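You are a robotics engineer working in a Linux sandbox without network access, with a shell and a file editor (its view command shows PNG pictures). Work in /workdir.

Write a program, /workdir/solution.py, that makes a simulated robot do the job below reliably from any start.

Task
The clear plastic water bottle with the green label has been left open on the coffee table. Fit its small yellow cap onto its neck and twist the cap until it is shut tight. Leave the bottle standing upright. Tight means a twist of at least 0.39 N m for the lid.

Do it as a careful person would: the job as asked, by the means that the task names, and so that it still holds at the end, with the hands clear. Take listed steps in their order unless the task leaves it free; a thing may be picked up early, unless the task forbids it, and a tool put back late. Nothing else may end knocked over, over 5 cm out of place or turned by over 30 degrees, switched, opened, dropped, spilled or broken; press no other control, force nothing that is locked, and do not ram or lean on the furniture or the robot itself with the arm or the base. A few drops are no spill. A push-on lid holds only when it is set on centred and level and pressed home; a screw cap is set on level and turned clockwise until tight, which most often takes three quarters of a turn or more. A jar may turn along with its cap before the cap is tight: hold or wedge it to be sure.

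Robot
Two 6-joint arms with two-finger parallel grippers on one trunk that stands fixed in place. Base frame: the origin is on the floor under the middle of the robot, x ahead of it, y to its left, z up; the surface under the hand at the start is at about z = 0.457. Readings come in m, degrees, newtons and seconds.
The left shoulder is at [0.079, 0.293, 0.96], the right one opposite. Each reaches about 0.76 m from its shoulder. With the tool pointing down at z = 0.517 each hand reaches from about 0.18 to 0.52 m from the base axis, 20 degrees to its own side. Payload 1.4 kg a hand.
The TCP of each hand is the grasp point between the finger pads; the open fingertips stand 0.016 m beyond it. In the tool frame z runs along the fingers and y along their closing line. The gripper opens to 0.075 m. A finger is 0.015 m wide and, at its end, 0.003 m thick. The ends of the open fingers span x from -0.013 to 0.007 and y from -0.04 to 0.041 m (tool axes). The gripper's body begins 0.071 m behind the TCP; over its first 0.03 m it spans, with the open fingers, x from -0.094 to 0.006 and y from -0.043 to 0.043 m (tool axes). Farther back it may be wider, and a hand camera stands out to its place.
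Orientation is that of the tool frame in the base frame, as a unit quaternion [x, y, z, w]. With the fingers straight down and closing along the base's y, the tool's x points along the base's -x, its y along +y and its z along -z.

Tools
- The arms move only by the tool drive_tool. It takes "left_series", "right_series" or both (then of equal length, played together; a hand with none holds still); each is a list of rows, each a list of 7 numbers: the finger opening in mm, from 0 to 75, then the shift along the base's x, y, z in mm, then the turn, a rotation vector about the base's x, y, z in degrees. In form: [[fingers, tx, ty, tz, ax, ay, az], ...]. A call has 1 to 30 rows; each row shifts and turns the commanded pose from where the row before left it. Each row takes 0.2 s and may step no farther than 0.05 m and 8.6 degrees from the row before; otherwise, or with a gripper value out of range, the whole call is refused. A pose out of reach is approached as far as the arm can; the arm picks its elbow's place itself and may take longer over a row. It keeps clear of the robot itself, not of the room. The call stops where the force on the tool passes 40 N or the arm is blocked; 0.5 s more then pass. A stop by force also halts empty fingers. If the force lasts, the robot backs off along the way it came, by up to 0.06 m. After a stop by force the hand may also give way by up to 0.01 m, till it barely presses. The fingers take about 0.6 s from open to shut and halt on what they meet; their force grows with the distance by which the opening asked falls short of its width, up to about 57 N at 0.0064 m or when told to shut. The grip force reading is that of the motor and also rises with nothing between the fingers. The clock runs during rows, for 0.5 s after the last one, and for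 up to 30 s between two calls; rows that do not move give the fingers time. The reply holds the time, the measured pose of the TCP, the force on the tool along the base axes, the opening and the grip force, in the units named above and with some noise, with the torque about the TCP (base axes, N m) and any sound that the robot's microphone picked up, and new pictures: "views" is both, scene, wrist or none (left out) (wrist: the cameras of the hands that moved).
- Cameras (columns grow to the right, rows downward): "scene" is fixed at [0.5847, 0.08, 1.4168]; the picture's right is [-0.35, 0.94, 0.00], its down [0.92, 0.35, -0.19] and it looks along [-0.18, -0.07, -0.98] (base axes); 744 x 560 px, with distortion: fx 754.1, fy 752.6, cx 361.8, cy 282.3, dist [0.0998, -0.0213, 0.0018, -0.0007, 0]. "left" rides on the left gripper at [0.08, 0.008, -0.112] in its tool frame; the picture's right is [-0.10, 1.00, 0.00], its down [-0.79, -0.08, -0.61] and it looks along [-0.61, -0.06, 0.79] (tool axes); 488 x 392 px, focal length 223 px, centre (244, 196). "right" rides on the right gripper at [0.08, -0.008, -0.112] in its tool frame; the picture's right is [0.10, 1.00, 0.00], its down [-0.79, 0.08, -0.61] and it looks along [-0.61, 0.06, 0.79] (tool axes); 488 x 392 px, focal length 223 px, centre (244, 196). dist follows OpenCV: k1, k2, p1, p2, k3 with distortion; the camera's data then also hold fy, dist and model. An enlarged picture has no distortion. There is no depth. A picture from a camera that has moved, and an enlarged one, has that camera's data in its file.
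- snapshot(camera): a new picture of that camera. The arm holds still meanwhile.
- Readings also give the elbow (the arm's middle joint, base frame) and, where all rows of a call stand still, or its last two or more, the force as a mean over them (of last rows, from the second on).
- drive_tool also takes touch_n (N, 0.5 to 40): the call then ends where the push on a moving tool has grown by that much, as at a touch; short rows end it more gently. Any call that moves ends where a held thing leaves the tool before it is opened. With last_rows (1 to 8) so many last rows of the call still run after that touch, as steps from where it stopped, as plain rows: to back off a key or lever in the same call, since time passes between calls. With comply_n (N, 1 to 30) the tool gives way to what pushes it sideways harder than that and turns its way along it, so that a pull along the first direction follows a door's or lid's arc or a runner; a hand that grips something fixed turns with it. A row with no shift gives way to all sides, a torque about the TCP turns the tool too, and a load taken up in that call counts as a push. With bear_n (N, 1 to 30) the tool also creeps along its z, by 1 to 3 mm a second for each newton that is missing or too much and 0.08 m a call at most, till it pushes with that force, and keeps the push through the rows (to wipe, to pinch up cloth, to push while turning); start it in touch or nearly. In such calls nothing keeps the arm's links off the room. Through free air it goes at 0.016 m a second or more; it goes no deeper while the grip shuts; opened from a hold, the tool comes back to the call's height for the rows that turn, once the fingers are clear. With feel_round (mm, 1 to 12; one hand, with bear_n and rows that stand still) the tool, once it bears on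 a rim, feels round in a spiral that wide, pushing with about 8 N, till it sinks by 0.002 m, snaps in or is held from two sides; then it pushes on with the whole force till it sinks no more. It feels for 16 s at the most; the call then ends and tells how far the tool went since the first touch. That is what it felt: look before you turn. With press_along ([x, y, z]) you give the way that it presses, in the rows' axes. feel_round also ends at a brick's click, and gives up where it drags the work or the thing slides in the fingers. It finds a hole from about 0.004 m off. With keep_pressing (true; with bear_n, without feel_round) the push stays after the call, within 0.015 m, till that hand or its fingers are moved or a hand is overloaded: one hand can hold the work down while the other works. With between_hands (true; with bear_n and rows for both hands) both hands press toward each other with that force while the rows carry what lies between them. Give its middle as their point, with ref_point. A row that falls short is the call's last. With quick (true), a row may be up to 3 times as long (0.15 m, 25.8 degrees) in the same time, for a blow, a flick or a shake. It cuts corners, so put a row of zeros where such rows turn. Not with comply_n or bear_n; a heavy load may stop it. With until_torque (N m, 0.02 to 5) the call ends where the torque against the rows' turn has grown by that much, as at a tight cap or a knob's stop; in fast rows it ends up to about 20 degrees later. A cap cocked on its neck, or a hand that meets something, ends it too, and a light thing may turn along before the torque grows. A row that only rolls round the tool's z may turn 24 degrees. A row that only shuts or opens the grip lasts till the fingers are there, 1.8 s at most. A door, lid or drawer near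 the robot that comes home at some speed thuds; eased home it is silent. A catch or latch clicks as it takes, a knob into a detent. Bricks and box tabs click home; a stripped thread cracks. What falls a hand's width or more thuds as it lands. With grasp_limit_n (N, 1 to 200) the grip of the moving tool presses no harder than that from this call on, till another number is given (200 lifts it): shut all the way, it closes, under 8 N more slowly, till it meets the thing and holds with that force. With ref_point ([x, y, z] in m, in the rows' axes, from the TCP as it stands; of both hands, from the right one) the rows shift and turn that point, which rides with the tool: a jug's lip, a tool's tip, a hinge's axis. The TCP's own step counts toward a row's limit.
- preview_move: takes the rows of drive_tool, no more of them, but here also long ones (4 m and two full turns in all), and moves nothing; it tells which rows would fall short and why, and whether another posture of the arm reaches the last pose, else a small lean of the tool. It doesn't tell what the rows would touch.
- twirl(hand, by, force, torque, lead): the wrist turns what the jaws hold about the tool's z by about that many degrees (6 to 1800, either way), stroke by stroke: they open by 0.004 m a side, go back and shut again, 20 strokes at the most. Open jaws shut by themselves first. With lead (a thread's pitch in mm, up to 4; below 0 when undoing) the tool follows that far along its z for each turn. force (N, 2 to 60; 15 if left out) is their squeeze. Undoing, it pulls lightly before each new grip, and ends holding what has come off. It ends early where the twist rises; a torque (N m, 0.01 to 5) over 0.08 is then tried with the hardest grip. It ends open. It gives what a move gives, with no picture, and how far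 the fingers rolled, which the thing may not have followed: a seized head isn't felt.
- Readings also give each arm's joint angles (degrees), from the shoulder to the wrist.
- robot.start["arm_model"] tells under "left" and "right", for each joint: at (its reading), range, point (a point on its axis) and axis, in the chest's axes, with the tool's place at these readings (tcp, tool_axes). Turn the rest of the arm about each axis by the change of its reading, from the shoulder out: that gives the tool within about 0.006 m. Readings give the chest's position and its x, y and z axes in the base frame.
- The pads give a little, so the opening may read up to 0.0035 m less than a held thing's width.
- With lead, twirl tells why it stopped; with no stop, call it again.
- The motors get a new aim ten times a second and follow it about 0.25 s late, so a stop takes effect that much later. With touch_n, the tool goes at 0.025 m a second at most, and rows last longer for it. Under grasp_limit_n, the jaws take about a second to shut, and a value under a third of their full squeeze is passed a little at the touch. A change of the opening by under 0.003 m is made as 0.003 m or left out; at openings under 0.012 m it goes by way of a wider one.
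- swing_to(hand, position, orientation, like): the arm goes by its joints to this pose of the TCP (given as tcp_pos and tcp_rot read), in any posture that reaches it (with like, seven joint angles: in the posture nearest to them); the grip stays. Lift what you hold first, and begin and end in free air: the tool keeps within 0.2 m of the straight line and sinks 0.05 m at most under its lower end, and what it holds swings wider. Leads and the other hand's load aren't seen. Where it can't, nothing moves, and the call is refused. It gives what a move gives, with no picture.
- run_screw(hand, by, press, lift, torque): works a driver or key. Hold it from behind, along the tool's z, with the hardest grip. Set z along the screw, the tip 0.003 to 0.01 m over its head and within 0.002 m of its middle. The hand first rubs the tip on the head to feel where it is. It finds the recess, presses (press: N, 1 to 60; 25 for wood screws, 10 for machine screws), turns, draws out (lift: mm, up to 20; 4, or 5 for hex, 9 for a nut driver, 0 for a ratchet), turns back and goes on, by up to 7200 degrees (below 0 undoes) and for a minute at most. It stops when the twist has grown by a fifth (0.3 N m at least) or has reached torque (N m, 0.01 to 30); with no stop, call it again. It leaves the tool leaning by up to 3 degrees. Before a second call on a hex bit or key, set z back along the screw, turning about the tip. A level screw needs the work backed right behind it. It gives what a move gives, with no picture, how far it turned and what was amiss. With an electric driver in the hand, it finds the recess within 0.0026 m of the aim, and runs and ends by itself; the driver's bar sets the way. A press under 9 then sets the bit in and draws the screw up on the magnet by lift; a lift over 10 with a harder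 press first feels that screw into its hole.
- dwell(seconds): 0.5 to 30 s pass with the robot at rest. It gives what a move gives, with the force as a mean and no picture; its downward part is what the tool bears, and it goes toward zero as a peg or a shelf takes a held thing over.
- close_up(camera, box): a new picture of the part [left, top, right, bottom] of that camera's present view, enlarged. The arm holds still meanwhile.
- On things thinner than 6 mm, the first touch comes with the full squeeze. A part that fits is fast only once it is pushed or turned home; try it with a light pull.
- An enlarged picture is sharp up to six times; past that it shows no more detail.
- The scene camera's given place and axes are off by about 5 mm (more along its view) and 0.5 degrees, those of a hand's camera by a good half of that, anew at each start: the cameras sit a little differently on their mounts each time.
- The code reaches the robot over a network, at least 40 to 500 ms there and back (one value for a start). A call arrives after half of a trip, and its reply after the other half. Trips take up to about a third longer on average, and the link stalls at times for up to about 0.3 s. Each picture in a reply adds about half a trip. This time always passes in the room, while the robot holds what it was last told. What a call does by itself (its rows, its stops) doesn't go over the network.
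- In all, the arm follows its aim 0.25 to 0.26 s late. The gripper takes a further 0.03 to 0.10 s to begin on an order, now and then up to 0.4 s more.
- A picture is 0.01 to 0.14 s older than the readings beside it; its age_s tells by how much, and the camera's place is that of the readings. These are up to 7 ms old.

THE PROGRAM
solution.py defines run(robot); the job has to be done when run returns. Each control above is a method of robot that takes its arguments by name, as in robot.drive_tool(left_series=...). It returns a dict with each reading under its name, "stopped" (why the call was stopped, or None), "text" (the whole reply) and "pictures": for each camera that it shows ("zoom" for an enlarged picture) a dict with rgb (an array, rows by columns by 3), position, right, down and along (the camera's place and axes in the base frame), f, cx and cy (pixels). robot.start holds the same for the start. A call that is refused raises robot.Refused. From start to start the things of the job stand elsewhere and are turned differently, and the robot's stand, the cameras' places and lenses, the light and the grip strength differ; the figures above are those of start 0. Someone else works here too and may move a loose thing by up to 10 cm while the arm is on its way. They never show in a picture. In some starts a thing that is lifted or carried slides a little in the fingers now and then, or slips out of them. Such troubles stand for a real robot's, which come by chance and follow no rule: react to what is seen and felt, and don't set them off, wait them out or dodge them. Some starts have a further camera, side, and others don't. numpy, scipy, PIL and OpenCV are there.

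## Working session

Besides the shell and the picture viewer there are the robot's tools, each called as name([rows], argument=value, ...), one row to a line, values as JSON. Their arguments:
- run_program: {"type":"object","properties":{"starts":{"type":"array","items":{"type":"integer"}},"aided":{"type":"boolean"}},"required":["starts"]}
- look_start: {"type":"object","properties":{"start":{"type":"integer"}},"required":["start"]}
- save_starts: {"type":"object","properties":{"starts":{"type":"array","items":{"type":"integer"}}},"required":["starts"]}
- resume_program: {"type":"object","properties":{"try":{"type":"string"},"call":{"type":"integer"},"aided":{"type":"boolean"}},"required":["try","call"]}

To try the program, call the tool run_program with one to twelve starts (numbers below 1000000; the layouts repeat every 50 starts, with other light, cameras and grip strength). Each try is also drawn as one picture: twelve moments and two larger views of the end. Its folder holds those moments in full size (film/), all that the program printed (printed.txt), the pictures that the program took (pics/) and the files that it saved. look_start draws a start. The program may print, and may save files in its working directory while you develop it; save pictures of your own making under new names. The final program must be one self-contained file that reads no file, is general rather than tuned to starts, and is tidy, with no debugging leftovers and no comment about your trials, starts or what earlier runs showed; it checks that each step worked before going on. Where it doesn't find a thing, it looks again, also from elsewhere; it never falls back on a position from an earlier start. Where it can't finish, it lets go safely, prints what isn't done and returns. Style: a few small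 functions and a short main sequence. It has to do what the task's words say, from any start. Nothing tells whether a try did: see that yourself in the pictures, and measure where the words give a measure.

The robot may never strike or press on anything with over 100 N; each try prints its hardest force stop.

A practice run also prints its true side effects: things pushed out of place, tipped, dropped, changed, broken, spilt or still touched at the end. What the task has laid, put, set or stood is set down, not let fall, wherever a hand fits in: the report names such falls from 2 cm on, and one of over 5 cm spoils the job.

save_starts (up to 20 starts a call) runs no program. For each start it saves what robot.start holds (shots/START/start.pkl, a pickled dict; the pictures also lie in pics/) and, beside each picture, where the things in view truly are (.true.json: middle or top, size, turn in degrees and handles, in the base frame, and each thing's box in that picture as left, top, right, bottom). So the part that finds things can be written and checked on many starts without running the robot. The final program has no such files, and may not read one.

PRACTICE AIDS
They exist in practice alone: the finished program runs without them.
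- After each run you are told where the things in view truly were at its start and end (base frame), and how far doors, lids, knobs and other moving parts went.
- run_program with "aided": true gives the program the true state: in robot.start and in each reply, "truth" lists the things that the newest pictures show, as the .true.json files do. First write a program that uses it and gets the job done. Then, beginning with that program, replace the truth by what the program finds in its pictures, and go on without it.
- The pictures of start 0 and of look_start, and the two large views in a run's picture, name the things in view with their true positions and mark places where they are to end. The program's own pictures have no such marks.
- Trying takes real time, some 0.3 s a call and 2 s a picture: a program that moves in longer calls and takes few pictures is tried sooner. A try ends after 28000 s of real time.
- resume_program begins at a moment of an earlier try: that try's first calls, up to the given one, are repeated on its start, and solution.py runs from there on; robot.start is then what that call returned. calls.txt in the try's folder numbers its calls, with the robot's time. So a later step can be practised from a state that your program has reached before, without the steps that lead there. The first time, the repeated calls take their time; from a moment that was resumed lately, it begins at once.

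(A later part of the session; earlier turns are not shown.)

```bash
cd /workdir; sed -n 330,640p main.py
```

```text
        return least_squares(miss, self.joints.clip(self.low, self.high), slope, (self.low, self.high), max_nfev=40).x

    def joint_turns(self, place, rot):
        """How far each joint has to turn to take the TCP from its reading to a pose."""
        now, now_rot, _ = self.forward(self.joints)
        return self.solve(now + place - self.reading[0], rot @ self.reading[1].T @ now_rot) - self.joints

    def reading_at(self, joints):
        """The pose of the TCP that would be read at these joint angles."""
        now, then = self.forward(self.joints), self.forward(joints)
        return self.reading[0] + then[0] - now[0], then[1] @ now[1].T @ self.reading[1]

    def gap(self, place, rot):
        """How far from a place the joints' ranges leave the hand."""
        target = self.as_read(place, rot)
        return np.linalg.norm(self.forward(self.solve(*target))[0] - target[0])

    def bearing(self, place):
        return np.degrees(np.arctan2(*(place - self.pivots[0])[1::-1]))

    def effect(self, joints, camera=None):
        """How the offsets (joints, arm's foot, camera mount) shift and turn the TCP or the camera."""
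        place, rot, jac = self.forward(joints)
        if camera is not None:
            jac[:3] += np.cross(jac[3:].T, camera - place).T
        return np.hstack([jac, np.eye(6, 3), np.eye(6, 3) @ rot * (camera is not None)])

    def pose(self):
        error = self.effect(self.joints) @ self.offsets
        rot = turn(error[3:]) @ self.reading[1]
        return self.reading[0] + error[:3] + rot @ PINCH, rot

    def as_read(self, place, rot):
        error = self.effect(self.solve(place - rot @ PINCH, rot)) @ self.offsets
        return place - rot @ PINCH - error[:3], turn(-error[3:]) @ rot

    def taken(self, pic):
        rot = Rotation.from_matrix(axes_of(pic) @ self.mount[1].T).as_matrix()
        self.reading = pic["position"] - rot @ self.mount[0], rot
        return self.view(pic)

    def view(self, pic=None):
        """A picture's data with the camera where it truly is now."""
        place, rot = self.reading
        pic = posed(pic or self.first, place + rot @ self.mount[0], rot @ self.mount[1])
        return shifted(pic, self.effect(self.joints, pic["position"]) @ self.offsets)

    def learn(self, effect, surprise, noise):
        gain = self.doubt @ effect.T @ np.linalg.inv(effect @ self.doubt @ effect.T + noise)
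        self.offsets, self.doubt = self.offsets + gain @ surprise, self.doubt - gain @ effect @ self.doubt

    def calibrate(self, table, pic):
        """Learn the offsets from a picture just taken; gives it back with its pose put right."""
        shift = match_fingers(self.view(pic), *self.pose()) if self.opening == 75 else None
        if shift is not None:
            self.learn(np.eye(12)[9:], -shift, 0.001 ** 2 * np.eye(3))
        found = match_grain(table, self.view(pic))
        if found:
            noise = 4 * found[1] + np.diag(np.repeat([0.0015, 0.004], 3) ** 2)
            self.learn(self.effect(self.joints, pic["position"]), found[0], noise)
        return self.view(pic)

    def series(self, aims):
        """The rows that take the commanded pose through these poses of the TCP."""
        return {self.name + "_series": [
            [float(v) for v in (self.opening, *1000 * (new[0] - old[0]), *np.degrees(turn_between(old[1], new[1])))]
            for old, new in zip([self.aim] + aims, aims)]}

    def shortfall(self, poses):
        """Roughly the mm by which the arm would miss these poses, each taken a little nearer and a little farther."""
        aims = [self.as_read(place + spare * ahead(self.bearing(place)), rot)
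                for place, rot in poses for spare in (-0.012, 0.012)]
        preview = self.robot.preview_move(**self.series(aims))["text"]
        short = re.search(r"short: row ([^(]+).*?short by ([\d.]+) m and ([\d.]+)", preview)
        return 4 + 1000 * float(short[2]) + float(short[3]) + 24 * short[1].count(",") if short else 0

    def drive(self, aims, **options):
        """Send the commanded pose through these poses of the TCP, one row each; tells whether all were in reach."""
        for part in (aims[first:first + 30] for first in range(0, len(aims), 30)):
            before, reply = self.joints, self.robot.drive_tool(**self.series(part), **options)
            self.read(reply)
            if reply["stopped"]:
                self.other.read(reply)
                self.aim, self.other.aim = self.reading, self.other.reading
                raise Trouble(reply["stopped"])
            if "out of reach" in reply["text"]:
                self.aim = self.reading
                return False
            self.aim = part[-1]
            self.learn_sag(self.joints - before)
        return True

    def learn_sag(self, turned):
        """A joint that has turned lags by its sag and its friction; one that sticks lags by anything near its sag."""
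        lag = self.joint_turns(*self.aim)
        trailing = 0.4 * self.sag + 0.6 * (lag - np.sign(turned) * FRICTION)
        self.sag = np.where(abs(turned) > 0.25, trailing, self.sag.clip(lag - FRICTION, lag + FRICTION)).clip(-2, 2)

    def glide(self, place, rot, step=0.035):
        """Take the commanded pose straight to a pose of the TCP, slowing down toward the end."""
        start, start_rot = self.aim
        swing, turns = turn_between(start_rot, rot), abs(self.joint_turns(place, rot)).max()
        rows = max(np.linalg.norm(place - start) / step, np.degrees(np.linalg.norm(swing)) / 8, turns / (250 * step))
        shares = np.sin(np.linspace(0, np.pi / 2, int(1.6 * rows) + 2)[1:])
        return self.drive([(start + (place - start) * share, turn(swing * share) @ start_rot) for share in shares])

    def move(self, place, rot, step=0.035):
        return self.glide(*self.as_read(place, rot), step)

    def approach(self, place, rot, step, weight=0):
        """Go toward a pose, leading the joints by their sag, friction and load; gives the reading to be expected."""
        need = self.joint_turns(*self.as_read(place, rot))
        droop = np.degrees(weight * self.forward(self.joints + need)[2][2] / STIFFNESS)
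        lead = self.sag + droop + FRICTION * (need / 0.15).clip(-1, 1)
        command = self.solve(*self.forward(self.joints + need + lead)[:2])
        expected = self.reading_at(command - lead)
        self.glide(*self.reading_at(command), step)
        return expected

    def settle(self, place, rot, within, step=0.035):
        """Go about that near to a pose, or to the nearest in reach."""
        for slack in np.linspace(1, 2.2, 7):
            goal, goal_rot = self.approach(place, rot, step)
            miss, askew = np.linalg.norm([goal - self.reading[0], turn_between(self.reading[1], goal_rot)], axis=1)
            if miss < slack * within and askew < slack * (0.01 + 5 * within):
                return

    def nudge(self, shift, step=0.035):
        self.glide(self.aim[0] + shift, self.aim[1], step)

    def rise(self):
        lacking = CRUISE - self.pose()[0][2]
        if lacking > 0.02:
            self.nudge(lacking * UP)

    def park(self):
        side = np.sign(self.pivots[0][1])
        place = np.array([0.33, 0.33 * side, CRUISE + 0.1])
        if apart(self.pose()[0], place) > 0.04:
            self.rise()
            self.move(place, attitude(-40 * side, 5), step=0.045)
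            if np.linalg.norm(self.aim[0] - self.reading[0]) > 0.014:
                self.aim = self.reading

    def clear_way(self):
        """Lift the hand high above the things on the table, and take the other one out of its way."""
        self.rise()
        self.other.park()

    def grip(self, opening, force=200):
        self.opening = opening
        self.drive([self.aim] * 2, grasp_limit_n=force)
        return self.reply["width"]

    def tilt(self):
        return np.degrees(np.arccos(-self.pose()[1][2, 2]))

    def heading(self):
        return np.degrees(np.arctan2(*self.pose()[1][1::-1, 2]))

    def has_cap(self):
        return self.opening == 0 and 0.026 < self.reply["width"] < 0.037


def room_for(hand, cap, heading, neck):
    """The gap between the bottle and a hand that comes down on the cap."""
    way, aside = ahead(heading), ahead(heading + 90)
    fingertips = [(cap + side * 0.027 * aside, 0.012) for side in (1, -1)]
    body = [(cap - back * way, width) for back, width in ((0.04, 0.05), (0.08, 0.06), (0.15, 0.06))]
    forearm = body[-1][0] - 0.08 * ahead(hand.bearing(body[-1][0])), 0.05
    return min(apart(middle, neck) - width for middle, width in (*fingertips, *body, forearm)) - 0.032


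def choose(hand, options):
    """The cheapest of (cost, poses, plan) and its cost, where falling short of the poses costs more."""
    best = np.inf, None
    for cost, poses, plan in sorted(options, key=lambda option: option[0]):
        if cost < best[0]:
            best = min(best, (cost + hand.shortfall(poses), plan))
    return best


def ways_to_pick(hand, cap, neck, swerve):
    """Headings for taking the cap, dearer close to the bottle; the tilt is flatter where that reaches farther."""
    beyond = cap + 0.005 * ahead(hand.bearing(cap))
    for heading in hand.bearing(cap) + np.arange(-75, 76, 15):
        room = 1000 * min(room_for(hand, cap, heading, neck), 0.025)
        if room > -5:
            tilt = 48 if hand.gap(beyond, attitude(heading, 45)) > 0.002 else 45
            poses = [(place, attitude(heading, tilt)) for place in (at_height(cap, CRUISE), cap)]
            yield 25 - room + abs(heading - hand.bearing(cap) - swerve) / 20, poses, (heading, tilt)


def ways_to_neck(hand, neck, swerve):
    """Headings for working on the bottle's neck; those along the arm cost least."""
    for heading in hand.bearing(neck) + np.arange(-75, 76, 15):
        poses = (at_height(neck, CRUISE), attitude(heading, 45)), (neck, attitude(heading, 45 + LEAN))
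        yield abs(heading - hand.bearing(neck) - swerve) / 10, poses, heading


def ways_to_hold(hand, cap, swerve):
    """Headings, tilts and heights for a hold on the bottle's waist, low enough to leave the cap to the other hand."""
    for rank, (tilt, height) in enumerate([(78, TABLE + 0.108), (72, TABLE + 0.098), (82, TABLE + 0.128)]):
        for heading in hand.bearing(cap) + np.arange(0, 76, 15):
            back, rot = cap - 0.1 * ahead(heading), attitude(heading, tilt)
            poses = [(back + 0.04 * UP, attitude(heading, 50)), *((at_height(at, height), rot) for at in (back, cap))]
            yield 3 * rank + abs(heading - hand.bearing(cap) - 40 - swerve) / 15, poses, (heading, tilt, height)


def ways_to_twist(hand, cap):
    """Tilts, first headings and sweeps of a stroke, each with room to spare outward and toward the other hand."""
    outward, across = cap + 0.015 * ahead(hand.bearing(cap)), cap - 0.02 * hand.other.pose()[1][:, 2]
    strokes = (10, 80, 160), (20, 70, 140), (10, 45, 125), (20, 40, 110), (0, 100, 130)
    for rank, (tilt, lead, sweep) in enumerate(strokes):
        first = hand.bearing(cap) + lead
        rots = [attitude(heading, tilt) for heading in np.linspace(first, first - sweep, 5)]
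        poses = [(cap + 0.08 * UP, rots[0]), *((outward, rot) for rot in rots), *((across, rot) for rot in rots[::-1])]
        yield rank / 2, poses, (tilt, first, sweep)


def free_spot(table, bottle):
    """A spot for the bottle on bare table, near the workplace and on the way there."""
    grid = plane(WORKPLACE, 0.2, 0.002)
    free = (bare_wood(table, grid)[1] > 0) | (apart(grid, bottle) < 0.06)
    room = 0.002 * cv2.distanceTransform(free.astype(np.uint8), cv2.DIST_L2, 3)
    cost = apart(grid, WORKPLACE) ** 2 / 0.04 + apart(grid, bottle) + 10 * (0.06 - room).clip(0)
    return grid.reshape(-1, 3)[cost.argmin()]


def sight(hand, *things):
    """Centres and leans of (shape, guess) pairs, from one close-up."""
    for _ in range(3):
        pic = hand.close_up(*(guess for _, guess in things))
        poses = [measure(pic, shape, at, shape is CAP_FROM_ASIDE and at[2] > TABLE + 0.1) for shape, at in things]
        lost = [shape.name for pose, (shape, _) in zip(poses, things) if pose is None]
        if not lost:
            return poses
    raise Trouble(f"the {lost[0]} is out of sight")


def take_cap(hand, shape, cap, rot, force):
    """Bring the open fingers down round the cap by sight and shut them."""
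    hand.opening = 55
    hand.settle(cap + 0.026 * UP, rot, 0.004, step=0.02)
    cap = sight(hand, (shape, cap))[0][:3]
    hand.settle(cap + (0.003 if cap[2] < TABLE + 0.1 else 0.001) * UP, rot, 0.0022, step=0.008)
    hand.grip(0, force)
    if not hand.has_cap():
        raise Trouble("the cap is not between the fingers")
    hand.load = (cap - hand.pose()[0]) @ rot * [1, 0, 1]
    return cap


def draw_cap_nearer(hand, rot):
    """Slide a cap that only the very fingertips have reached toward the arm, and take it afresh."""
    hand.settle(hand.pose()[0] - 0.035 * ahead(hand.heading()), rot, 0.004, step=0.008)
    cap = at_height(hand.pose()[0] + rot @ hand.load, CAP.height)
    hand.grip(55)
    return take_cap(hand, CAP_FROM_ASIDE, cap, rot, 20)


def sight_load(hand, neck):
    """Centre and lean of the held cap, and the collar's centre; keeps track of the cap's place in the fingers.

    The fingers' shade can make the cap seem smaller and so farther off, hence its distance is kept within the pads.
    """
    place, rot = hand.pose()
    cap, collar = sight(hand, (CAP_FROM_ASIDE, place + rot @ hand.load), (COLLAR_FROM_ASIDE, neck))
    ray = unit(cap[:3] - hand.view()["position"])
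    beyond = (cap[:3] - place) @ ray
    cap[:3] += ray * (np.clip(beyond, -0.005, 0.005) - beyond)
    hand.load = (hand.load + (cap[:3] - place) @ rot) / 2
    return cap, collar


def hover_cap(hand, neck, heading, rot, offset):
    """Steer the cap by sight to just over the mouth, at a small offset from it and with its near edge low.

    It only ever comes down, which keeps the joints' friction the same. Gives the collar's place.
    """
    def come_down():
        for height in 0.06, 0.038:
            hand.move(neck + height * UP - rot @ hand.load, rot)

    sightings = [neck]
    come_down()
    for _ in range(14):
        cap, collar = sight_load(hand, neck)
        sightings.append(collar[:3])
        neck, askew = np.median(sightings[-4:], axis=0), cap[3:] - np.radians(LEAN) * ahead(heading - 90)
        miss = neck + offset + (ON_RIM + 0.0045) * UP - cap[:3]
        if miss[2] < -0.008 and np.linalg.norm(askew) > 0.08:
            rot = turn(-askew) @ rot
            come_down()
        elif miss[2] > -0.002 and abs(miss @ ahead(heading)) < 0.0018 and abs(miss @ ahead(heading + 90)) < 0.001:
            break
        else:
            hand.nudge(at_height(0.6 * miss, np.clip(miss[2], -0.005, 0)))
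    if np.linalg.norm(miss) > 0.006:
        raise Trouble("the cap does not get over the bottle's mouth")
    return neck


def height_over(hand, cap, collar):
    """How high the cap stands over the collar, taking the two to be equally far from the camera."""
    eye = hand.view()["position"]
    return cap[2] - eye[2] - (collar[2] - eye[2]) * apart(cap[:3], eye) / apart(collar[:3], eye)


def hook_cap(hand, neck, heading):
```

```bash
cd /workdir; sed -n 640,930p main.py
```

```text
def hook_cap(hand, neck, heading):
    """Let the cap down on the rim and slide it ahead till its edge hooks the neck and it sinks.

    Gives whether it did, and how far to the side it strayed. A pressing arm slides outward, so it presses aslant.
    """
    start, aside, strays = hand.pose()[0], ahead(heading + 90), []
    press = -UP - aside * (ahead(hand.bearing(neck)) @ aside)
    hand.nudge(0.002 * press - 0.004 * UP, step=0.003)
    for _ in range(10):
        cap, collar = sight_load(hand, neck)
        sunk = height_over(hand, cap, collar) < ON_RIM - 0.003 and apart(cap[:3], collar[:3]) < 0.006
        strays.append(aside * ((cap - collar)[:3] @ aside))
        if sunk or (hand.pose()[0] - start) @ ahead(heading) > 0.008:
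            break
        sink = 0.0003 if hand.reading[0][2] - hand.aim[0][2] > 0.008 else 0.002
        hand.nudge(0.0012 * ahead(heading) - 0.7 * strays[-1] + sink * press)
    return sunk, np.median(strays, axis=0)


def twist_of(hand):
    """The torque about the upright that the wrist's roll joint bears."""
    fingers = hand.pose()[1][:, 2]
    return np.dot(hand.reply["moment"], fingers) / fingers[2]


def wring(hand, sweep, idle):
    """One clockwise stroke, in steps that shorten under strain; tells whether the twist rose to tight.

    `idle` collects the readings taken while the cap runs free, which are the joint's own friction.
    """
    (pivot, rot), angle, twists = hand.pose(), 4, [0.0]
    while angle < sweep and sum(twist > 0.3 for twist in twists) < 10:
        if not (hand.move(pivot, turn(-np.radians(angle) * UP) @ rot) and hand.has_cap()):
            break
        twists.append(twist_of(hand) - np.median(idle))
        if np.mean(twists[-2:]) > TWIST:
            return True
        if twists[-1] < 0.12:
            idle.append(twist_of(hand))
        angle += 12 if twists[-1] < 0.12 else 4
    return False


def clasp_bottle(hand):
    if not 0.05 < hand.grip(0, 36) < 0.068:
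        raise Trouble("the bottle is not between the fingers")


def slide_bottle(hand, spot, heading):
    """Slide the held bottle to a spot with much of its weight taken off the table; tells how far it went."""
    (start, rot), sag = hand.pose(), hand.sag

    def bear(place, axes, weight):
        hand.approach(at_height(place, start[2]), axes, 0.01, weight)
        hand.sag = sag

    bear(start, rot, BORNE)
    bear(spot, turn(np.radians(heading - hand.heading()) * UP) @ rot, BORNE)
    bear(*hand.pose(), 0)
    return at_height(hand.pose()[0] - start, 0)


class Job:
    """The steps of the task."""

    def __init__(self, robot):
        self.scene, self.left, self.right = Camera(robot, "scene"), Hand(robot, "left"), Hand(robot, "right")
        self.left.other, self.right.other = self.right, self.left
        self.table, self.carrier, self.origin, self.stand, self.tilt = self.scene.first, None, None, None, 45
        self.offered, self.seated, self.tight, self.swerve = False, False, False, 0

    def prepare(self):
        for hand in self.left, self.right:
            hand.calibrate(self.table, hand.first)
            hand.park()
        self.table = self.scene.close_up(*ZONE)
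        self.left.calibrate(self.table, self.left.look())

    def views(self, targets):
        """Cameras and their pictures: first the scene's, then each hand's from over one target after another."""
        yield self.scene, self.scene.close_up(*ZONE)
        for target in [places[0] for places in targets if places] + LOOKOUTS:
            for hand in self.right, self.left:
                heading, reach = hand.bearing(target), np.clip(apart(target, hand.pivots[0]) - 0.1, 0.27, 0.48)
                hand.clear_way()
                hand.move(at_height(hand.pivots[0], CRUISE + 0.04) + reach * ahead(heading), attitude(heading, 10))
                yield hand, hand.calibrate(self.table, hand.look())

    def survey(self):
        """Places of the capped bottle's top, or of the open one's collar and the loose cap; two views must agree."""
        shapes = [CAPPED] * self.offered + [COLLAR] + [CAP] * (not self.carrier)
        seen, sure = {shape: [] for shape in shapes}, {}
        for camera, pic in self.views(seen.values()):
            for shape in shapes:
                place = None if shape in sure else camera.spot(pic, shape)
                if place is not None:
                    if any(apart(place, earlier) < 0.03 for earlier in seen[shape]):
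                        sure[shape] = place
                    seen[shape].append(place)
                if CAPPED in sure or (COLLAR in sure and (self.carrier or CAP in sure)):
                    return sure
        raise Trouble(f"the {'cap' if COLLAR in sure else 'bottle'} is not to be seen")

    def confirm(self, hand, shape, place):
        """Look at a thing from near by: its exact place, provided that it is still there."""
        seen = hand.spot(hand.calibrate(self.table, hand.look()), shape, place, 0.05)
        if seen is None or apart(seen, place) > 0.025:
            raise Trouble(f"the {shape.name} is no longer where it was")
        return seen

    def look_over(self, hand, shape, place):
        """Take a hand high over the bottle's neck; gives its heading, and the neck's place as it sees it."""
        hand.clear_way()
        heading = choose(hand, ways_to_neck(hand, place, self.swerve))[1]
        hand.move(at_height(place, CRUISE), attitude(heading, 45))
        return heading, self.confirm(hand, shape, place)

    def plan_pick(self, cap, neck):
        """The hand, heading and tilt for taking the cap; the left hand is asked only where the right has it hard."""
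        plans = {}
        for hand in self.right, self.left:
            if all(cost > 20 for cost, _ in plans.values()):
                hand.clear_way()
                plans[hand] = choose(hand, ways_to_pick(hand, cap, neck, self.swerve))
        hand = min(plans, key=lambda hand: plans[hand][0])
        if plans[hand][0] > 45:
            raise Trouble("no hand reaches the cap")
        hand.clear_way()
        return hand, *plans[hand][1]

    def pick_cap(self, cap, neck):
        hand, heading, tilt = self.plan_pick(cap, neck)
        rot, back = attitude(heading, tilt), cap - 0.02 * ahead(heading)
        hand.move(at_height(back, CRUISE), rot)
        hand.opening = 55
        hand.move(back + 0.07 * UP, rot)
        cap = take_cap(hand, CAP_FROM_ASIDE, self.confirm(hand, CAP, cap), rot, 20)
        if (cap - hand.pose()[0]) @ ahead(heading) > 0.004:
            cap = draw_cap_nearer(hand, rot)
        self.carrier, self.tilt, self.origin = hand, hand.tilt(), (cap, rot)
        hand.nudge(0.03 * UP - 0.015 * ahead(heading), step=0.015)

    def set_cap_on(self, hand, neck):
        heading, neck = self.look_over(hand, COLLAR, neck)
        rot, self.offered, self.seated = attitude(heading, self.tilt + LEAN), True, False
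        lead = np.zeros(3)
        for short in 0.003, 0.0045, 0.002, 0.003, 0.006:
            neck = hover_cap(hand, neck, heading, rot, lead - short * ahead(heading))
            sunk, stray = hook_cap(hand, neck, heading)
            if sunk:
                hand.grip(55)
                self.carrier = None
                hand.nudge(0.03 * UP, step=0.015)
                return neck + SEATED * UP
            lead = (lead - stray).clip(-0.002, 0.002)
            hand.nudge(0.03 * UP)
        raise Trouble("the cap does not go over the neck")

    def visit(self, hand, cap):
        """Bring a hand just over the cap on the bottle, unless it is there; gives the cap's place as it sees it."""
        if np.linalg.norm(hand.pose()[0] - cap) > 0.05:
            heading, cap = self.look_over(hand, CAPPED_FROM_NEAR, cap)
            hand.move(cap + 0.03 * UP, attitude(heading, 45))
        return cap

    def check_seat(self, hand, cap):
        """See that the cap sits squarely on the neck; if it does not, take it off again."""
        cap = self.visit(hand, cap)
        cap, collar = sight(hand, (CAP_FROM_ASIDE, cap), (COLLAR_FROM_ASIDE, cap - SEATED * UP))
        if height_over(hand, cap, collar) > SEATED + 0.0025 or np.linalg.norm(cap[3:]) > 0.09:
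            take_cap(hand, CAP_FROM_ASIDE, cap[:3], hand.pose()[1], 20)
            self.carrier, self.tilt = hand, hand.tilt()
            raise Trouble("the cap sat askew")
        self.seated = True
        return cap[:3]

    def hold_bottle(self, cap):
        hand, cap = self.right, self.visit(self.right, cap)
        heading, tilt, height = choose(hand, ways_to_hold(hand, cap, self.swerve))[1]
        way, aside, rot = ahead(heading), ahead(heading + 90), attitude(heading, tilt)
        hand.opening = 75
        hand.move(cap - 0.1 * way + 0.04 * UP, attitude(heading, 50))
        hand.settle(at_height(cap - 0.1 * way, height), rot, 0.004)
        waist = at_height(cap + aside * ((self.confirm(hand, CAPPED_FROM_BELOW, cap) - cap) @ aside), height)
        for depth in -0.05, -0.02, 0.008:
            hand.settle(waist + depth * way, rot, 0.002, step=0.015)
        clasp_bottle(hand)

    def make_room(self, cap):
        """The cap's place and a plan for the strokes; a bottle that is too near or too far for that is moved first."""
        cost, plan = choose(self.left, ways_to_twist(self.left, cap))
        if cost > 4:
            hand, spot = self.right, free_spot(self.table, cap)
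            self.stand = self.stand or (hand.pose()[0], hand.heading())
            cap = cap + slide_bottle(hand, spot, hand.bearing(spot) + 40)
            hand.grip(75)
            clasp_bottle(hand)
            cost, plan = choose(self.left, ways_to_twist(self.left, cap))
        if cost > 24:
            raise Trouble("the left hand has no room to twist")
        return cap, plan

    def tighten(self, cap, tilt, heading, sweep):
        """Twist stroke by stroke until the cap is tight, and is so again in a fresh grip."""
        hand, rot, idle, tight = self.left, attitude(heading, tilt), [0.12], 0
        hand.move(cap + 0.08 * UP, rot)
        cap = self.confirm(hand, CAPPED_FROM_NEAR, cap)
        for _ in range(4 + 300 // sweep):
            cap = take_cap(hand, CAPPED_FROM_NEAR, cap, rot, 48)
            tight = tight + 1 if wring(hand, sweep, idle) else 0
            hand.grip(55)
            hand.nudge(0.03 * UP)
            if tight == 2:
                self.tight = True
                return
        raise Trouble("the cap does not come tight")

    def put_bottle_back(self, cap):
        """Slide the shut bottle back to just short of where it stood; gives the cap's place."""
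        place, heading = self.stand
        self.left.park()
        cap = cap + slide_bottle(self.right, place + 0.01 * unit(at_height(cap - place, 0)), heading)
        self.stand = None
        return cap

    def close_bottle(self):
        places = self.survey()
        if CAPPED not in places and not self.carrier:
            self.pick_cap(places[CAP], places[COLLAR])
        hand = self.carrier or self.right
        top = places[CAPPED] if CAPPED in places else self.set_cap_on(hand, places[COLLAR])
        if not self.seated:
            top = self.check_seat(hand, top)
        self.hold_bottle(top)
        if not self.tight:
            top, plan = self.make_room(top)
            self.tighten(top, *plan)
        if self.stand:
            top = self.put_bottle_back(top)
        self.withdraw()
        self.look_over(self.right, CAPPED_FROM_NEAR, top)

    def withdraw(self):
        """Let go of all but a cap that is being carried, and move both hands clear."""
        if self.carrier and not self.carrier.has_cap():
            self.carrier = None
        for hand in self.left, self.right:
            place, rot = hand.pose()
            if hand is not self.carrier and hand.opening == 0:
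                hand.grip(75 if rot[2, 2] > -0.4 else 55)
            if rot[2, 2] > -0.4:
                hand.move(place - 0.1 * unit(at_height(rot[:, 2], 0)), rot, step=0.015)
            hand.rise()
            hand.opening = 0 if hand is self.carrier else 75
            hand.park()

    def put_cap_back(self):
        hand, (cap, rot) = self.carrier, self.origin
        hand.clear_way()
        hand.move(at_height(cap, CRUISE), rot)
        hand.settle(cap + 0.02 * UP, rot, 0.003)
        hand.settle(cap + 0.004 * UP, rot, 0.0015)
        self.carrier = None
        self.withdraw()


def run(robot):
    job = Job(robot)

    def works(step):
        try:
            step()
            return True
        except (Trouble, robot.Refused) as trouble:
            print(f"{step.__name__}: {trouble}")
            return False

    works(job.prepare)
    for swerve in SWERVES:
        job.swerve = swerve
        done = works(job.close_bottle)
        if not works(job.withdraw):
            works(job.withdraw)
        if done:
            return
    if job.carrier:
        works(job.put_cap_back)
    print("Not done:", "the shut bottle is not seen back in its place." if job.tight else "the cap is not on tight.")
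```

```bash
cd /workdir; cat me.py; echo ------; cat mc.py; echo ------; cat mlib.py; echo -----; cat mv.py; echo ----; cat ms.py; echo ----; cat dev.py
```

```text
from mlib import *
import sys
def Y(c): return c[...,1]-c[...,2]-0.3*abs(c[...,0]-1.2*c[...,1])
def fY(c): return (-np.gradient(Y(c),axis=1)).clip(0)
def fG(c): return np.linalg.norm(np.gradient(c,axis=1),axis=-1)
def fB(c,k=.7):
    d=np.linalg.norm(c-c[:,-3:].mean(1,keepdims=True),axis=-1); return (-np.gradient(np.minimum(d,k*np.median(d[:,:3].mean(1))+1),axis=1)).clip(0)
def fGr(c): return (-np.gradient(c[...,1],axis=1)).clip(0)
F={'Y':fY,'G':fG,'Y+G':lambda c:fY(c)+fG(c),'Y+.5G':lambda c:fY(c)+.5*fG(c),'B':fB,'Y+B':lambda c:fY(c)+fB(c),'Y+Gr':lambda c:fY(c)+fGr(c),'maxYGr':lambda c:np.maximum(fY(c),fGr(c))}
def fit(pic,image,outline,start,reaches,freedom,f):
    pose, prior = np.array(start), np.diag(np.array(freedom) ** -2.0)
    for reach in reaches:
        points, normals = outline(pose)
        steps = np.linspace(-reach, reach, 25)
        fall = f(sample(pic, image, points[:, None] + steps[:, None] * normals[:, None]))
        peak = (fall - 0.6 * fall.max(1, keepdims=True)).clip(0) + 1e-9
        offset, trust = peak @ steps / peak.sum(1), np.minimum(fall.max(1) / (np.median(fall.max(1)) + 1e-9), 1)
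        jac, step = np.c_[normals, np.cross(points - pose[:3], normals)], np.zeros(6)
        for _ in range(5):
            weight = trust / ((reach / 4) ** 2 + (offset - jac @ step) ** 2)
            step = np.linalg.solve(jac.T * weight @ jac + prior, jac.T @ (weight * offset) + prior @ (start - pose))
        pose += step
    return pose, np.mean(trust * (abs(offset - jac @ step) < reach / 3))
def run(D,F):
    R={k:[] for k in F}
    for m in D:
        pic=pic_of(m); im=blur(pic['rgb'],.8); sh=getattr(M,m['shape']); px=np.linalg.norm(m['guess']-pic['position'])/pic['f']
        for k,f in F.items():
            R[k].append(fit(pic,im,lambda p:outline_of(sh,p[:3],pic['position'],turn(p[3:])@UP),np.r_[m['start'],0,0,0],np.maximum([.003,.003,.002,.0015,.001,.001],3*px),[.02]*3+[.2 if m['leaning'] else 1e-6]*3,f))
    return R
def err(D,R,k):
    """depth error: by height for steep views; cap against collar for side views"""
    e=np.full(len(D),np.nan); idx={(m['run'],m['n'],m['shape']):i for i,m in enumerate(D)}
    for i,m in enumerate(D):
        if not m['real']: continue
        p=R[k][i][0][:3]; ray=unit(p-m['pic']['position'])
        if m['shape']=='CAP_FROM_ASIDE' and (m['run'],m['n'],'COLLAR_FROM_ASIDE') in idx:
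            j=idx[m['run'],m['n'],'COLLAR_FROM_ASIDE']; e[i]=(p-R[k][j][0][:3]-m['true']+D[j]['true'])@ray
        elif abs(ray[2])>.4: e[i]=(p[2]-m['true'][2])/ray[2]
    return 1000*e
def report(D,R,kinds):
    K=np.array([m['kind'] for m in D])
    for kind in kinds:
        s=K==kind; print(kind,s.sum())
        for k in R:
            e=err(D,R,k)[s]; q=np.array([r[1] for r in R[k]])[s]
            print('   %-8s'%k,'e',np.nanpercentile(e,[0,5,50,95,100]).round().astype(int) if np.isfinite(e).any() else '','q',(100*np.percentile(q,[0,5,50,95] if kind=='fake' else [0,5,50])).astype(int),'pass %.2f'%np.mean((q>.5)&(np.array([m['like'] for m in D])[s]>.4)))
if __name__=='__main__':
    D=pickle.load(open('md.pkl','rb')); R=run(D,F); pickle.dump(R,open('mr.pkl','wb'))
    report(D,R,['CAPPED_FROM_NEAR/top','CAPPED_FROM_BELOW/far','CAP_FROM_ASIDE/held','CAP_FROM_ASIDE/table','CAP/side','fake'])
------
from me import *
D=pickle.load(open('md.pkl','rb')); R=pickle.load(open('mr.pkl','rb'))
R.update(run(D,{'Y+.3G':lambda c:fY(c)+.3*fG(c),'Y+.5Gr':lambda c:fY(c)+.5*fGr(c),'Y+.3G+.3Gr':lambda c:fY(c)+.3*fG(c)+.3*fGr(c)})); pickle.dump(R,open('mr.pkl','wb'))
K=np.array([m['kind'] for m in D]); dist={k:np.array([np.linalg.norm(r[0][:3]-m['pic']['position']) for r,m in zip(R[k],D)])*1000 for k in R}
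con=np.median([dist[k] for k in ('Y','Y+.5G','Y+B','Y+Gr','G')],axis=0); like=np.array([m['like'] for m in D])
keys=['Y','Y+.3G','Y+.5G','Y+.5Gr','Y+Gr','Y+.3G+.3Gr']; print(' '*26,*['%-16s'%k for k in keys])
for kind in sorted(set(K)):
    s=(K==kind)&(like>.4)
    if s.sum()<10: continue
    print('%-22s%3d'%(kind,s.sum()),*['%3d>3%% %3d q%2d/%2d'%((abs(dist[k]/con-1)[s]>.03).sum(),(np.array([r[1] for r in R[k]])[s]<.5).sum(),*100*np.percentile(np.array([r[1] for r in R[k]])[s],[5,50])) for k in keys])
------
import glob,pickle,numpy as np,cv2,collections
import main as M
from main import *
cv2.setNumThreads(1)
np.set_printoptions(suppress=True,linewidth=200,precision=1)
def load(per=3):
    D=[]
    for f in sorted(glob.glob('ms/*.pkl')):
        L=pickle.load(open(f,'rb')); g=collections.defaultdict(list)
        for m in L:
            ray=unit(m['guess']-m['pic']['position']); held=m['cam']!='scene' and .026<m['width']<.037
            s=m['shape']; dist=np.linalg.norm(m['guess']-m['pic']['position'])
            if s=='CAPPED' and dist<.3: s=m['shape']='CAPPED_FROM_NEAR'
            m['kind']=('fake' if not m['real'] else s+('/scene' if m['cam']=='scene' else '/far' if dist>.26 else '/held' if held else '/top' if ray[2]<-.55 else '/side'))
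            if s=='CAP_FROM_ASIDE' and m['real'] and not held: m['kind']=s+('/table' if m['guess'][2]<.55 else '/neck')
            g[m['kind']].append(m)
        for k,v in g.items():
            D+=[v[i] for i in sorted(set(np.linspace(0,len(v)-1,per*(3 if '158' in f or '164' in f else 1)).round().astype(int)))]
    return D
def pic_of(m): return dict(m['pic'],rgb=cv2.imdecode(m['pic']['rgb'],1))
if __name__=='__main__':
    D=load(); print(collections.Counter(m['kind'] for m in D))
    for m in D:
        pic=pic_of(m); shape=getattr(M,m['shape']); centres = m['guess'] + np.mgrid[-10:11, -10:11].reshape(2, -1).T / 1000 @ axes_of(pic).T[:2]
        sc=likeness(pic, shape, centres); m['start'],m['like']=centres[sc > sc.max() - 0.03].mean(0),sc.max()
    pickle.dump(D,open('md.pkl','wb'))
-----
from me import *
def show(D,R,idx,keys,E,cols=6,w=230):
    ims=[]
    for i in idx:
        m=D[i]; pic=pic_of(m); q=R[keys[-1]][i][0]; c=project(pic,q[:3]); k=w/(0.048*pic['f']/np.linalg.norm(q[:3]-pic['position'])); A=np.array([[k,0,w/2-k*c[0]],[0,k,w*.42-k*c[1]]])
        im=cv2.warpAffine(pic['rgb'][...,::-1].copy(),A,(w,int(w*.84)),flags=cv2.INTER_AREA)
        for key,col in zip(keys,((0,0,255),(255,0,0))[-len(keys):]):
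            p=R[key][i][0]
            for u in project(pic,outline_of(getattr(M,m['shape']),p[:3],pic['position'],turn(p[3:])@UP)[0]): cv2.circle(im,tuple((A@np.r_[u,1]).round().astype(int)),1,col,-1)
        im=im[::-1,::-1].copy(); cv2.putText(im,'%s:%d e%.0f q%d'%(m['run'].replace('_start',':'),m['n'],E[i],100*R[keys[-1]][i][1]),(2,12),0,.45,(0,255,0),1); ims.append(im)
    while len(ims)%cols: ims.append(0*ims[0])
    cv2.imwrite('m.png',np.vstack([np.hstack(ims[i:i+cols]) for i in range(0,len(ims),cols)]))
def extremes(D,E,kind,n,key=None):
    s=[i for i,m in enumerate(D) if m['kind']==kind and np.isfinite(E[i])]; med=np.median(E[s]); out=[]; seen=set()
    for i in sorted(s,key=key or (lambda i:-abs(E[i]-med))):
        st=D[i]['run'].split('start')[1]
        if st not in seen: seen.add(st); out.append(i)
    return out[:n]
if __name__=='__main__':
    D=pickle.load(open('md.pkl','rb')); R=pickle.load(open('mr.pkl','rb')); E=err(D,R,'Y+Gr'); EY=err(D,R,'Y')
    show(D,R,extremes(D,E,'CAPPED_FROM_NEAR/top',6)+extremes(D,E,'CAPPED_FROM_NEAR/top',6,lambda i:R['Y+Gr'][i][1])+extremes(D,E,'CAPPED_FROM_BELOW/far',6),['Y','Y+Gr'],E)
    print([(D[i]['run'].replace('_start',':'),int(EY[i]),int(100*R['Y'][i][1])) for i in extremes(D,EY,'CAP_FROM_ASIDE/held',7)],[(D[i]['run'].replace('_start',':'),int(100*R['Y'][i][1])) for i in extremes(D,EY,'CAP_FROM_ASIDE/held',7,lambda i:R['Y'][i][1])])
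----
# replays runs with their own code and keeps the inputs of measure() that aim at the true things
import sys,glob,pickle,os,types,io,contextlib,numpy as np,cv2
cv2.setNumThreads(1)
class Stop(BaseException): pass
def one(d):
    I=pickle.load(open(d+'/log.pkl','rb'))
    if 'arm_model' not in I[0][2] or 'truth' not in I[0][2]: return
    src=open(d+'/solution.py').read().split('\nimport pickle, os, sys')[0]; M=types.ModuleType('m'); exec(src,M.__dict__)
    if 'choose right inf' in open(d+'/notes.txt').read() and hasattr(M,'ways_to_pick'):
        w=M.ways_to_pick; M.ways_to_pick=lambda h,*a:w(h,*a) if h.name=='left' else []
    things={t['name']:t for t in I[0][2]['truth']}; st=dict(I[0][2])
    class R:
        class Refused(Exception): pass
        start=I[0][2]; n=0
        def __getattr__(s,name):
            def call(**kw):
                s.n+=1
                if s.n>=len(I) or I[s.n][0]!=name: raise Stop
                out=I[s.n][2]; things.update({t['name']:t for t in out.get('truth') or []}); st.update(out); return out
            return call
    r=R(); f=M.measure; out=[]; names={id(v):k for k,v in M.__dict__.items() if isinstance(v,M.Shape)}
    def m(pic,shape,guess,*a,**k):
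        p=f(pic,shape,guess,*a,**k); nm=names[id(shape)]; cam=I[r.n][1].get('camera')
        lid,b=things.get('lid'),things.get('water bottle')
        t=(np.array(b['centre'])+[0,0,.094] if b else None) if 'COLLAR' in nm else (np.array(lid['centre']) if lid else None)
        real=t is not None and np.linalg.norm(t-guess)<.045 and not (nm=='COLLAR' and lid and lid['centre'][2]>.66 and np.linalg.norm(np.array(lid['centre'])-t)<.02)
        c=M.project(pic,guess); h=int(0.034*pic['f']/np.linalg.norm(guess-pic['position'])); x0,y0=max(int(c[0])-h,0),max(int(c[1])-h,0); im=pic['rgb'][y0:int(c[1])+h,x0:int(c[0])+h]
        if im.size: out.append(dict(run=d[5:],n=r.n,cam=cam,shape=nm,guess=guess,leaning=bool(a and a[0]),old=p,true=t,real=real,lid=lid,bot=b,width=st.get(f'{cam}_width'),pic=dict(pic,rgb=cv2.imencode('.png',im)[1],cx=pic['cx']-x0,cy=pic['cy']-y0)))
        return p
    M.measure=m
    try:
        with contextlib.redirect_stdout(io.StringIO()): M.run(r)
    except Stop: pass
    pickle.dump(out,open('ms/'+d[5:]+'.pkl','wb')); print(d[5:],r.n,len(I),len(out),flush=True)
ds=[d for d in sorted(glob.glob('runs/02[5-9]*')+glob.glob('runs/0[3-9]*')) if os.path.exists(d+'/log.pkl') and not os.path.exists('ms/'+d[5:]+'.pkl') and d[5:8] not in ('036','040') and '033_start113' not in d]
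for d in ds[int(sys.argv[1])::2]:
    try: one(d)
    except Exception as e: print(d,'ERR',repr(e)[:80],flush=True)
----


import pickle, os, sys, time as _t
np.set_printoptions(suppress=True,linewidth=200,precision=1)
class Log:
    def __init__(s, robot):
        s.old=[]; s.r=robot; s.start=robot.start
        if 'arm_model' not in robot.start or robot.start.get('time',1)>0:
            a,n=open('/workdir/replay.txt').read().split(); s.old=pickle.load(open('/workdir/runs/'+a+'/log.pkl','rb'))[:int(n)+1]; s.start=s.old[0][2]
        s.Refused=robot.Refused; s.n=0; s.items=[('start',{},s.start)]; s.things={}; s.f=open('notes.txt','w'); s.see(s.start); s.out=s.start; s.t=0
    def see(s,o):
        for t in o.get('truth') or []: s.things[t['name']]=t
    def __getattr__(s,name):
        def call(**kw):
            s.n+=1
            if s.n<len(s.old): nm,kw,out=s.old[s.n]; assert nm==name,(s.n,name)
            else:
                try: out=getattr(s.r,name)(**kw)
                except s.Refused as e: s.note('   REFUSED',e); s.n-=1; raise
            s.items.append((name,kw,out)); s.see(out); s.out=out; s.t=out.get('time',s.t)
            if out.get('stopped'): s.note('   STOP',out['stopped'])
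            snd=[l for l in out['text'].split('\n') if not l.startswith(('time','left_','right_','chest','head pan','left joints','right joints','stopped')) and 'times;' not in l and 'stops so far' not in l and l.strip() not in ('','taken')]
            if snd and name!='preview_move': s.note('   TEXT',snd)
            return out
        return call
    def note(s,*a): print(s.n,'t%.0f'%s.t,*a,file=s.f); s.f.flush()
    def save(s): pickle.dump(s.items,open('log.pkl','wb'))
    def tr(s):
        t=s.things.get('lid'); b=s.things.get('water bottle')
        f=lambda t:'%s y%d t%s'%(np.round(np.array(t['centre'])*1000).astype(int),t['yaw'],t['tilt']) if t else '-'
        return '| lid %s bot %s'%(f(t),f(b)) if s.things else ''
def mm(v): return np.asarray(v)*1000
def patch(r):
    g=globals()
    def wrap(owner,name,after=None,before=None):
        f=owner[name] if isinstance(owner,dict) else getattr(owner,name)
        def w(*a,**k):
            if before:
                m=before(*a,**k)
                if m: r.note(*m)
            out=f(*a,**k)
            if after:
                m=after(out,*a,**k)
                if m: r.note(*m)
            return out
        w.__name__=name
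        if isinstance(owner,dict): owner[name]=w
        else: setattr(owner,name,w)
    last={}
    def true_aim(o,h,*a,**k):
        if r.n<len(r.old):
            aim=None
            for n,kw,out in r.old[:r.n+1]:
                for row in kw.get(h.name+'_series',[]) if n=='drive_tool' else []: aim=(aim[0]+np.array(row[1:4])/1000,turn(np.radians(row[4:]))@aim[1])
                if aim is None or out.get('stopped') or (h.name+'_series' in kw and n=='drive_tool' and 'out of reach' in out['text']): aim=np.array(out[h.name+'_tcp_pos']),Rotation.from_quat(out[h.name+'_tcp_rot']).as_matrix()
            h.aim=aim
    wrap(Hand,'drive',true_aim)
    wrap(g,'fit_edges',lambda o,*a,**k:last.update(q=o[1],p=o[0]))
    wrap(g,'likeness',lambda o,*a,**k:last.update(l=o.max()))
    def sg(o,h,*t):
        if len(o)==2:
            l,b=r.things.get('lid'),r.things.get('water bottle'); fw=unit(at_height(h.pose()[1][:,2],0)); M=np.array([fw,np.cross(UP,fw),UP]); f=lambda v:' '.join('%.1f'%x for x in v)
            tr=''
            if l and b: tr='T '+f(M@(mm(l['centre'])-mm(b['centre'])-[0,0,94]))+' t%s/%s'%(l['tilt'],b['tilt'])
            return ('  rel',f(M@mm(o[0]-o[1])[:3]),'L',f(np.degrees(M@o[0][3:])[:2]),tr,'N',f(M@mm(o[1][:3]-t[1][1])),'lag %.1f'%mm(h.reading[0]-h.aim[0])[2],'ld',f(mm(h.load)),'q',*last['qs'][-2:])
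    wrap(g,'sight',sg); last['qs']=[]
    wrap(g,'measure',lambda o,pic,shape,guess,*a,**k:last['qs'].append(int(100*last['q'])) or None if o is not None and shape in (CAP_FROM_ASIDE,COLLAR_FROM_ASIDE) and guess[2]>.6 else ('   measure',shape.name[:7],'ok' if o is not None else 'FAIL',mm(last['p'][:3]),'d',mm(last['p'][:3]-guess),'lean',np.degrees(last['p'][3:5]),'q%.2f l%.2f'%(last['q'],last['l']),r.tr()))
    wrap(g,'match_fingers',lambda o,*a:('   fingers',mm(o) if o is not None else None,'q%.2f'%last['q']))
    wrap(g,'match_grain',lambda o,*a:('   grain',)+((mm(o[0][:3]),np.degrees(o[0][3:]),'sd',mm(np.sqrt(np.diag(o[1]))[:3])) if o else (None,)))
    st=lambda h:(h.name,mm(h.pose()[0]),'lag',mm(h.reading[0]-h.aim[0]),'F',h.reply['ft_force'],'w',h.reply['width'],h.reply['grip_force'])
    tr=[]
    wrap(Hand,'glide',lambda o,h,*a,**k:tr.append(h.pose()[0]))
    wrap(Hand,'settle',lambda o,h,p,R,within=None,**k:('  settle',h.name,mm(h.pose()[0]),'miss',*[np.round(mm(p-x)).astype(int) for x in tr],'sag',h.sag),lambda *a,**k:tr.clear())
    wrap(Hand,'nudge',lambda o,h,s,*a,**k:('  nudge',mm(s),*st(h)) if np.linalg.norm(s)>.012 or h.tilt()>65 else None)
    wrap(Hand,'grip',lambda o,h,*a:('  grip',a,*st(h)))
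    tw=[]
    def wr(o,h,*a):
        m='  wring',o,'idle %.2f'%np.median(a[1]),' '.join('%.2f'%x for x in tw),'w%.4f'%h.reply['width'],r.tr(); tw.clear(); return m
    wrap(g,'twist_of',lambda o,*a:None if tw and tw[-1]==o else tw.append(o)); wrap(g,'wring',wr); wrap(g,'slide_bottle',lambda o,h,s,*a:('  carry',mm(s),r.tr()))
    wrap(Hand,'approach',lambda o,h,p,R,step,*w:('  appr',w,mm(h.pose()[0]),'miss',mm(p-h.pose()[0]),'lag',mm(h.reading[0]-h.aim[0]),'tilt %.1f'%h.tilt(),r.tr()) if w else None)
    wrap(g,'height_over',lambda o,*a:('     happ %.1f'%mm(o),))
    wrap(g,'hook_cap',lambda o,*a:('  hook',o[0],mm(o[1]))); wrap(g,'choose',lambda o,h,*a:('  choose',h.name,'%.1f'%o[0],np.round(o[1],3) if o[1] is not None else None))
    for n in ('prepare','survey','pick_cap','set_cap_on','check_seat','hold_bottle','make_room','tighten','put_bottle_back','withdraw','put_cap_back'):
        wrap(Job,n,before=lambda *a,n=n:(n.upper(),r.tr()))
    wrap(g,'draw_cap_nearer',before=lambda h,*a:('  DRAW',mm(h.load)))
    if os.path.exists('/workdir/stop.txt'): wrap(Job,open('/workdir/stop.txt').read().strip(),before=lambda *a,**k:(r.note('ENDS',mm(a[0].right.load),r.tr()),sys.exit()))
    flags=open('/workdir/flags.txt').read().split() if os.path.exists('/workdir/flags.txt') else []
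    if 'left' in flags:
        wp=g['ways_to_pick']; g['ways_to_pick']=lambda h,*a:wp(h,*a) if h.name=='left' else []
    if 'nodraw' in flags: g['draw_cap_nearer']=lambda h,R:at_height(h.pose()[0]+R@h.load,CAP.height)
    if 'nohook' in flags:
        def no(*a): raise Trouble('forced')
        g['hook_cap']=no; g['SWERVES']=(0,40)
    g['print']=lambda *a,**k:(_print(*a,**k),None if 'file' in k else r.note('PRINT',*a))[0]
_run=run; _print=print
def run(robot):
    r=Log(robot); patch(r)
    try:
        _run(r); r.snapshot(camera='scene'); r.note('END',r.tr())
    except SystemExit: pass
    finally: r.save()
```

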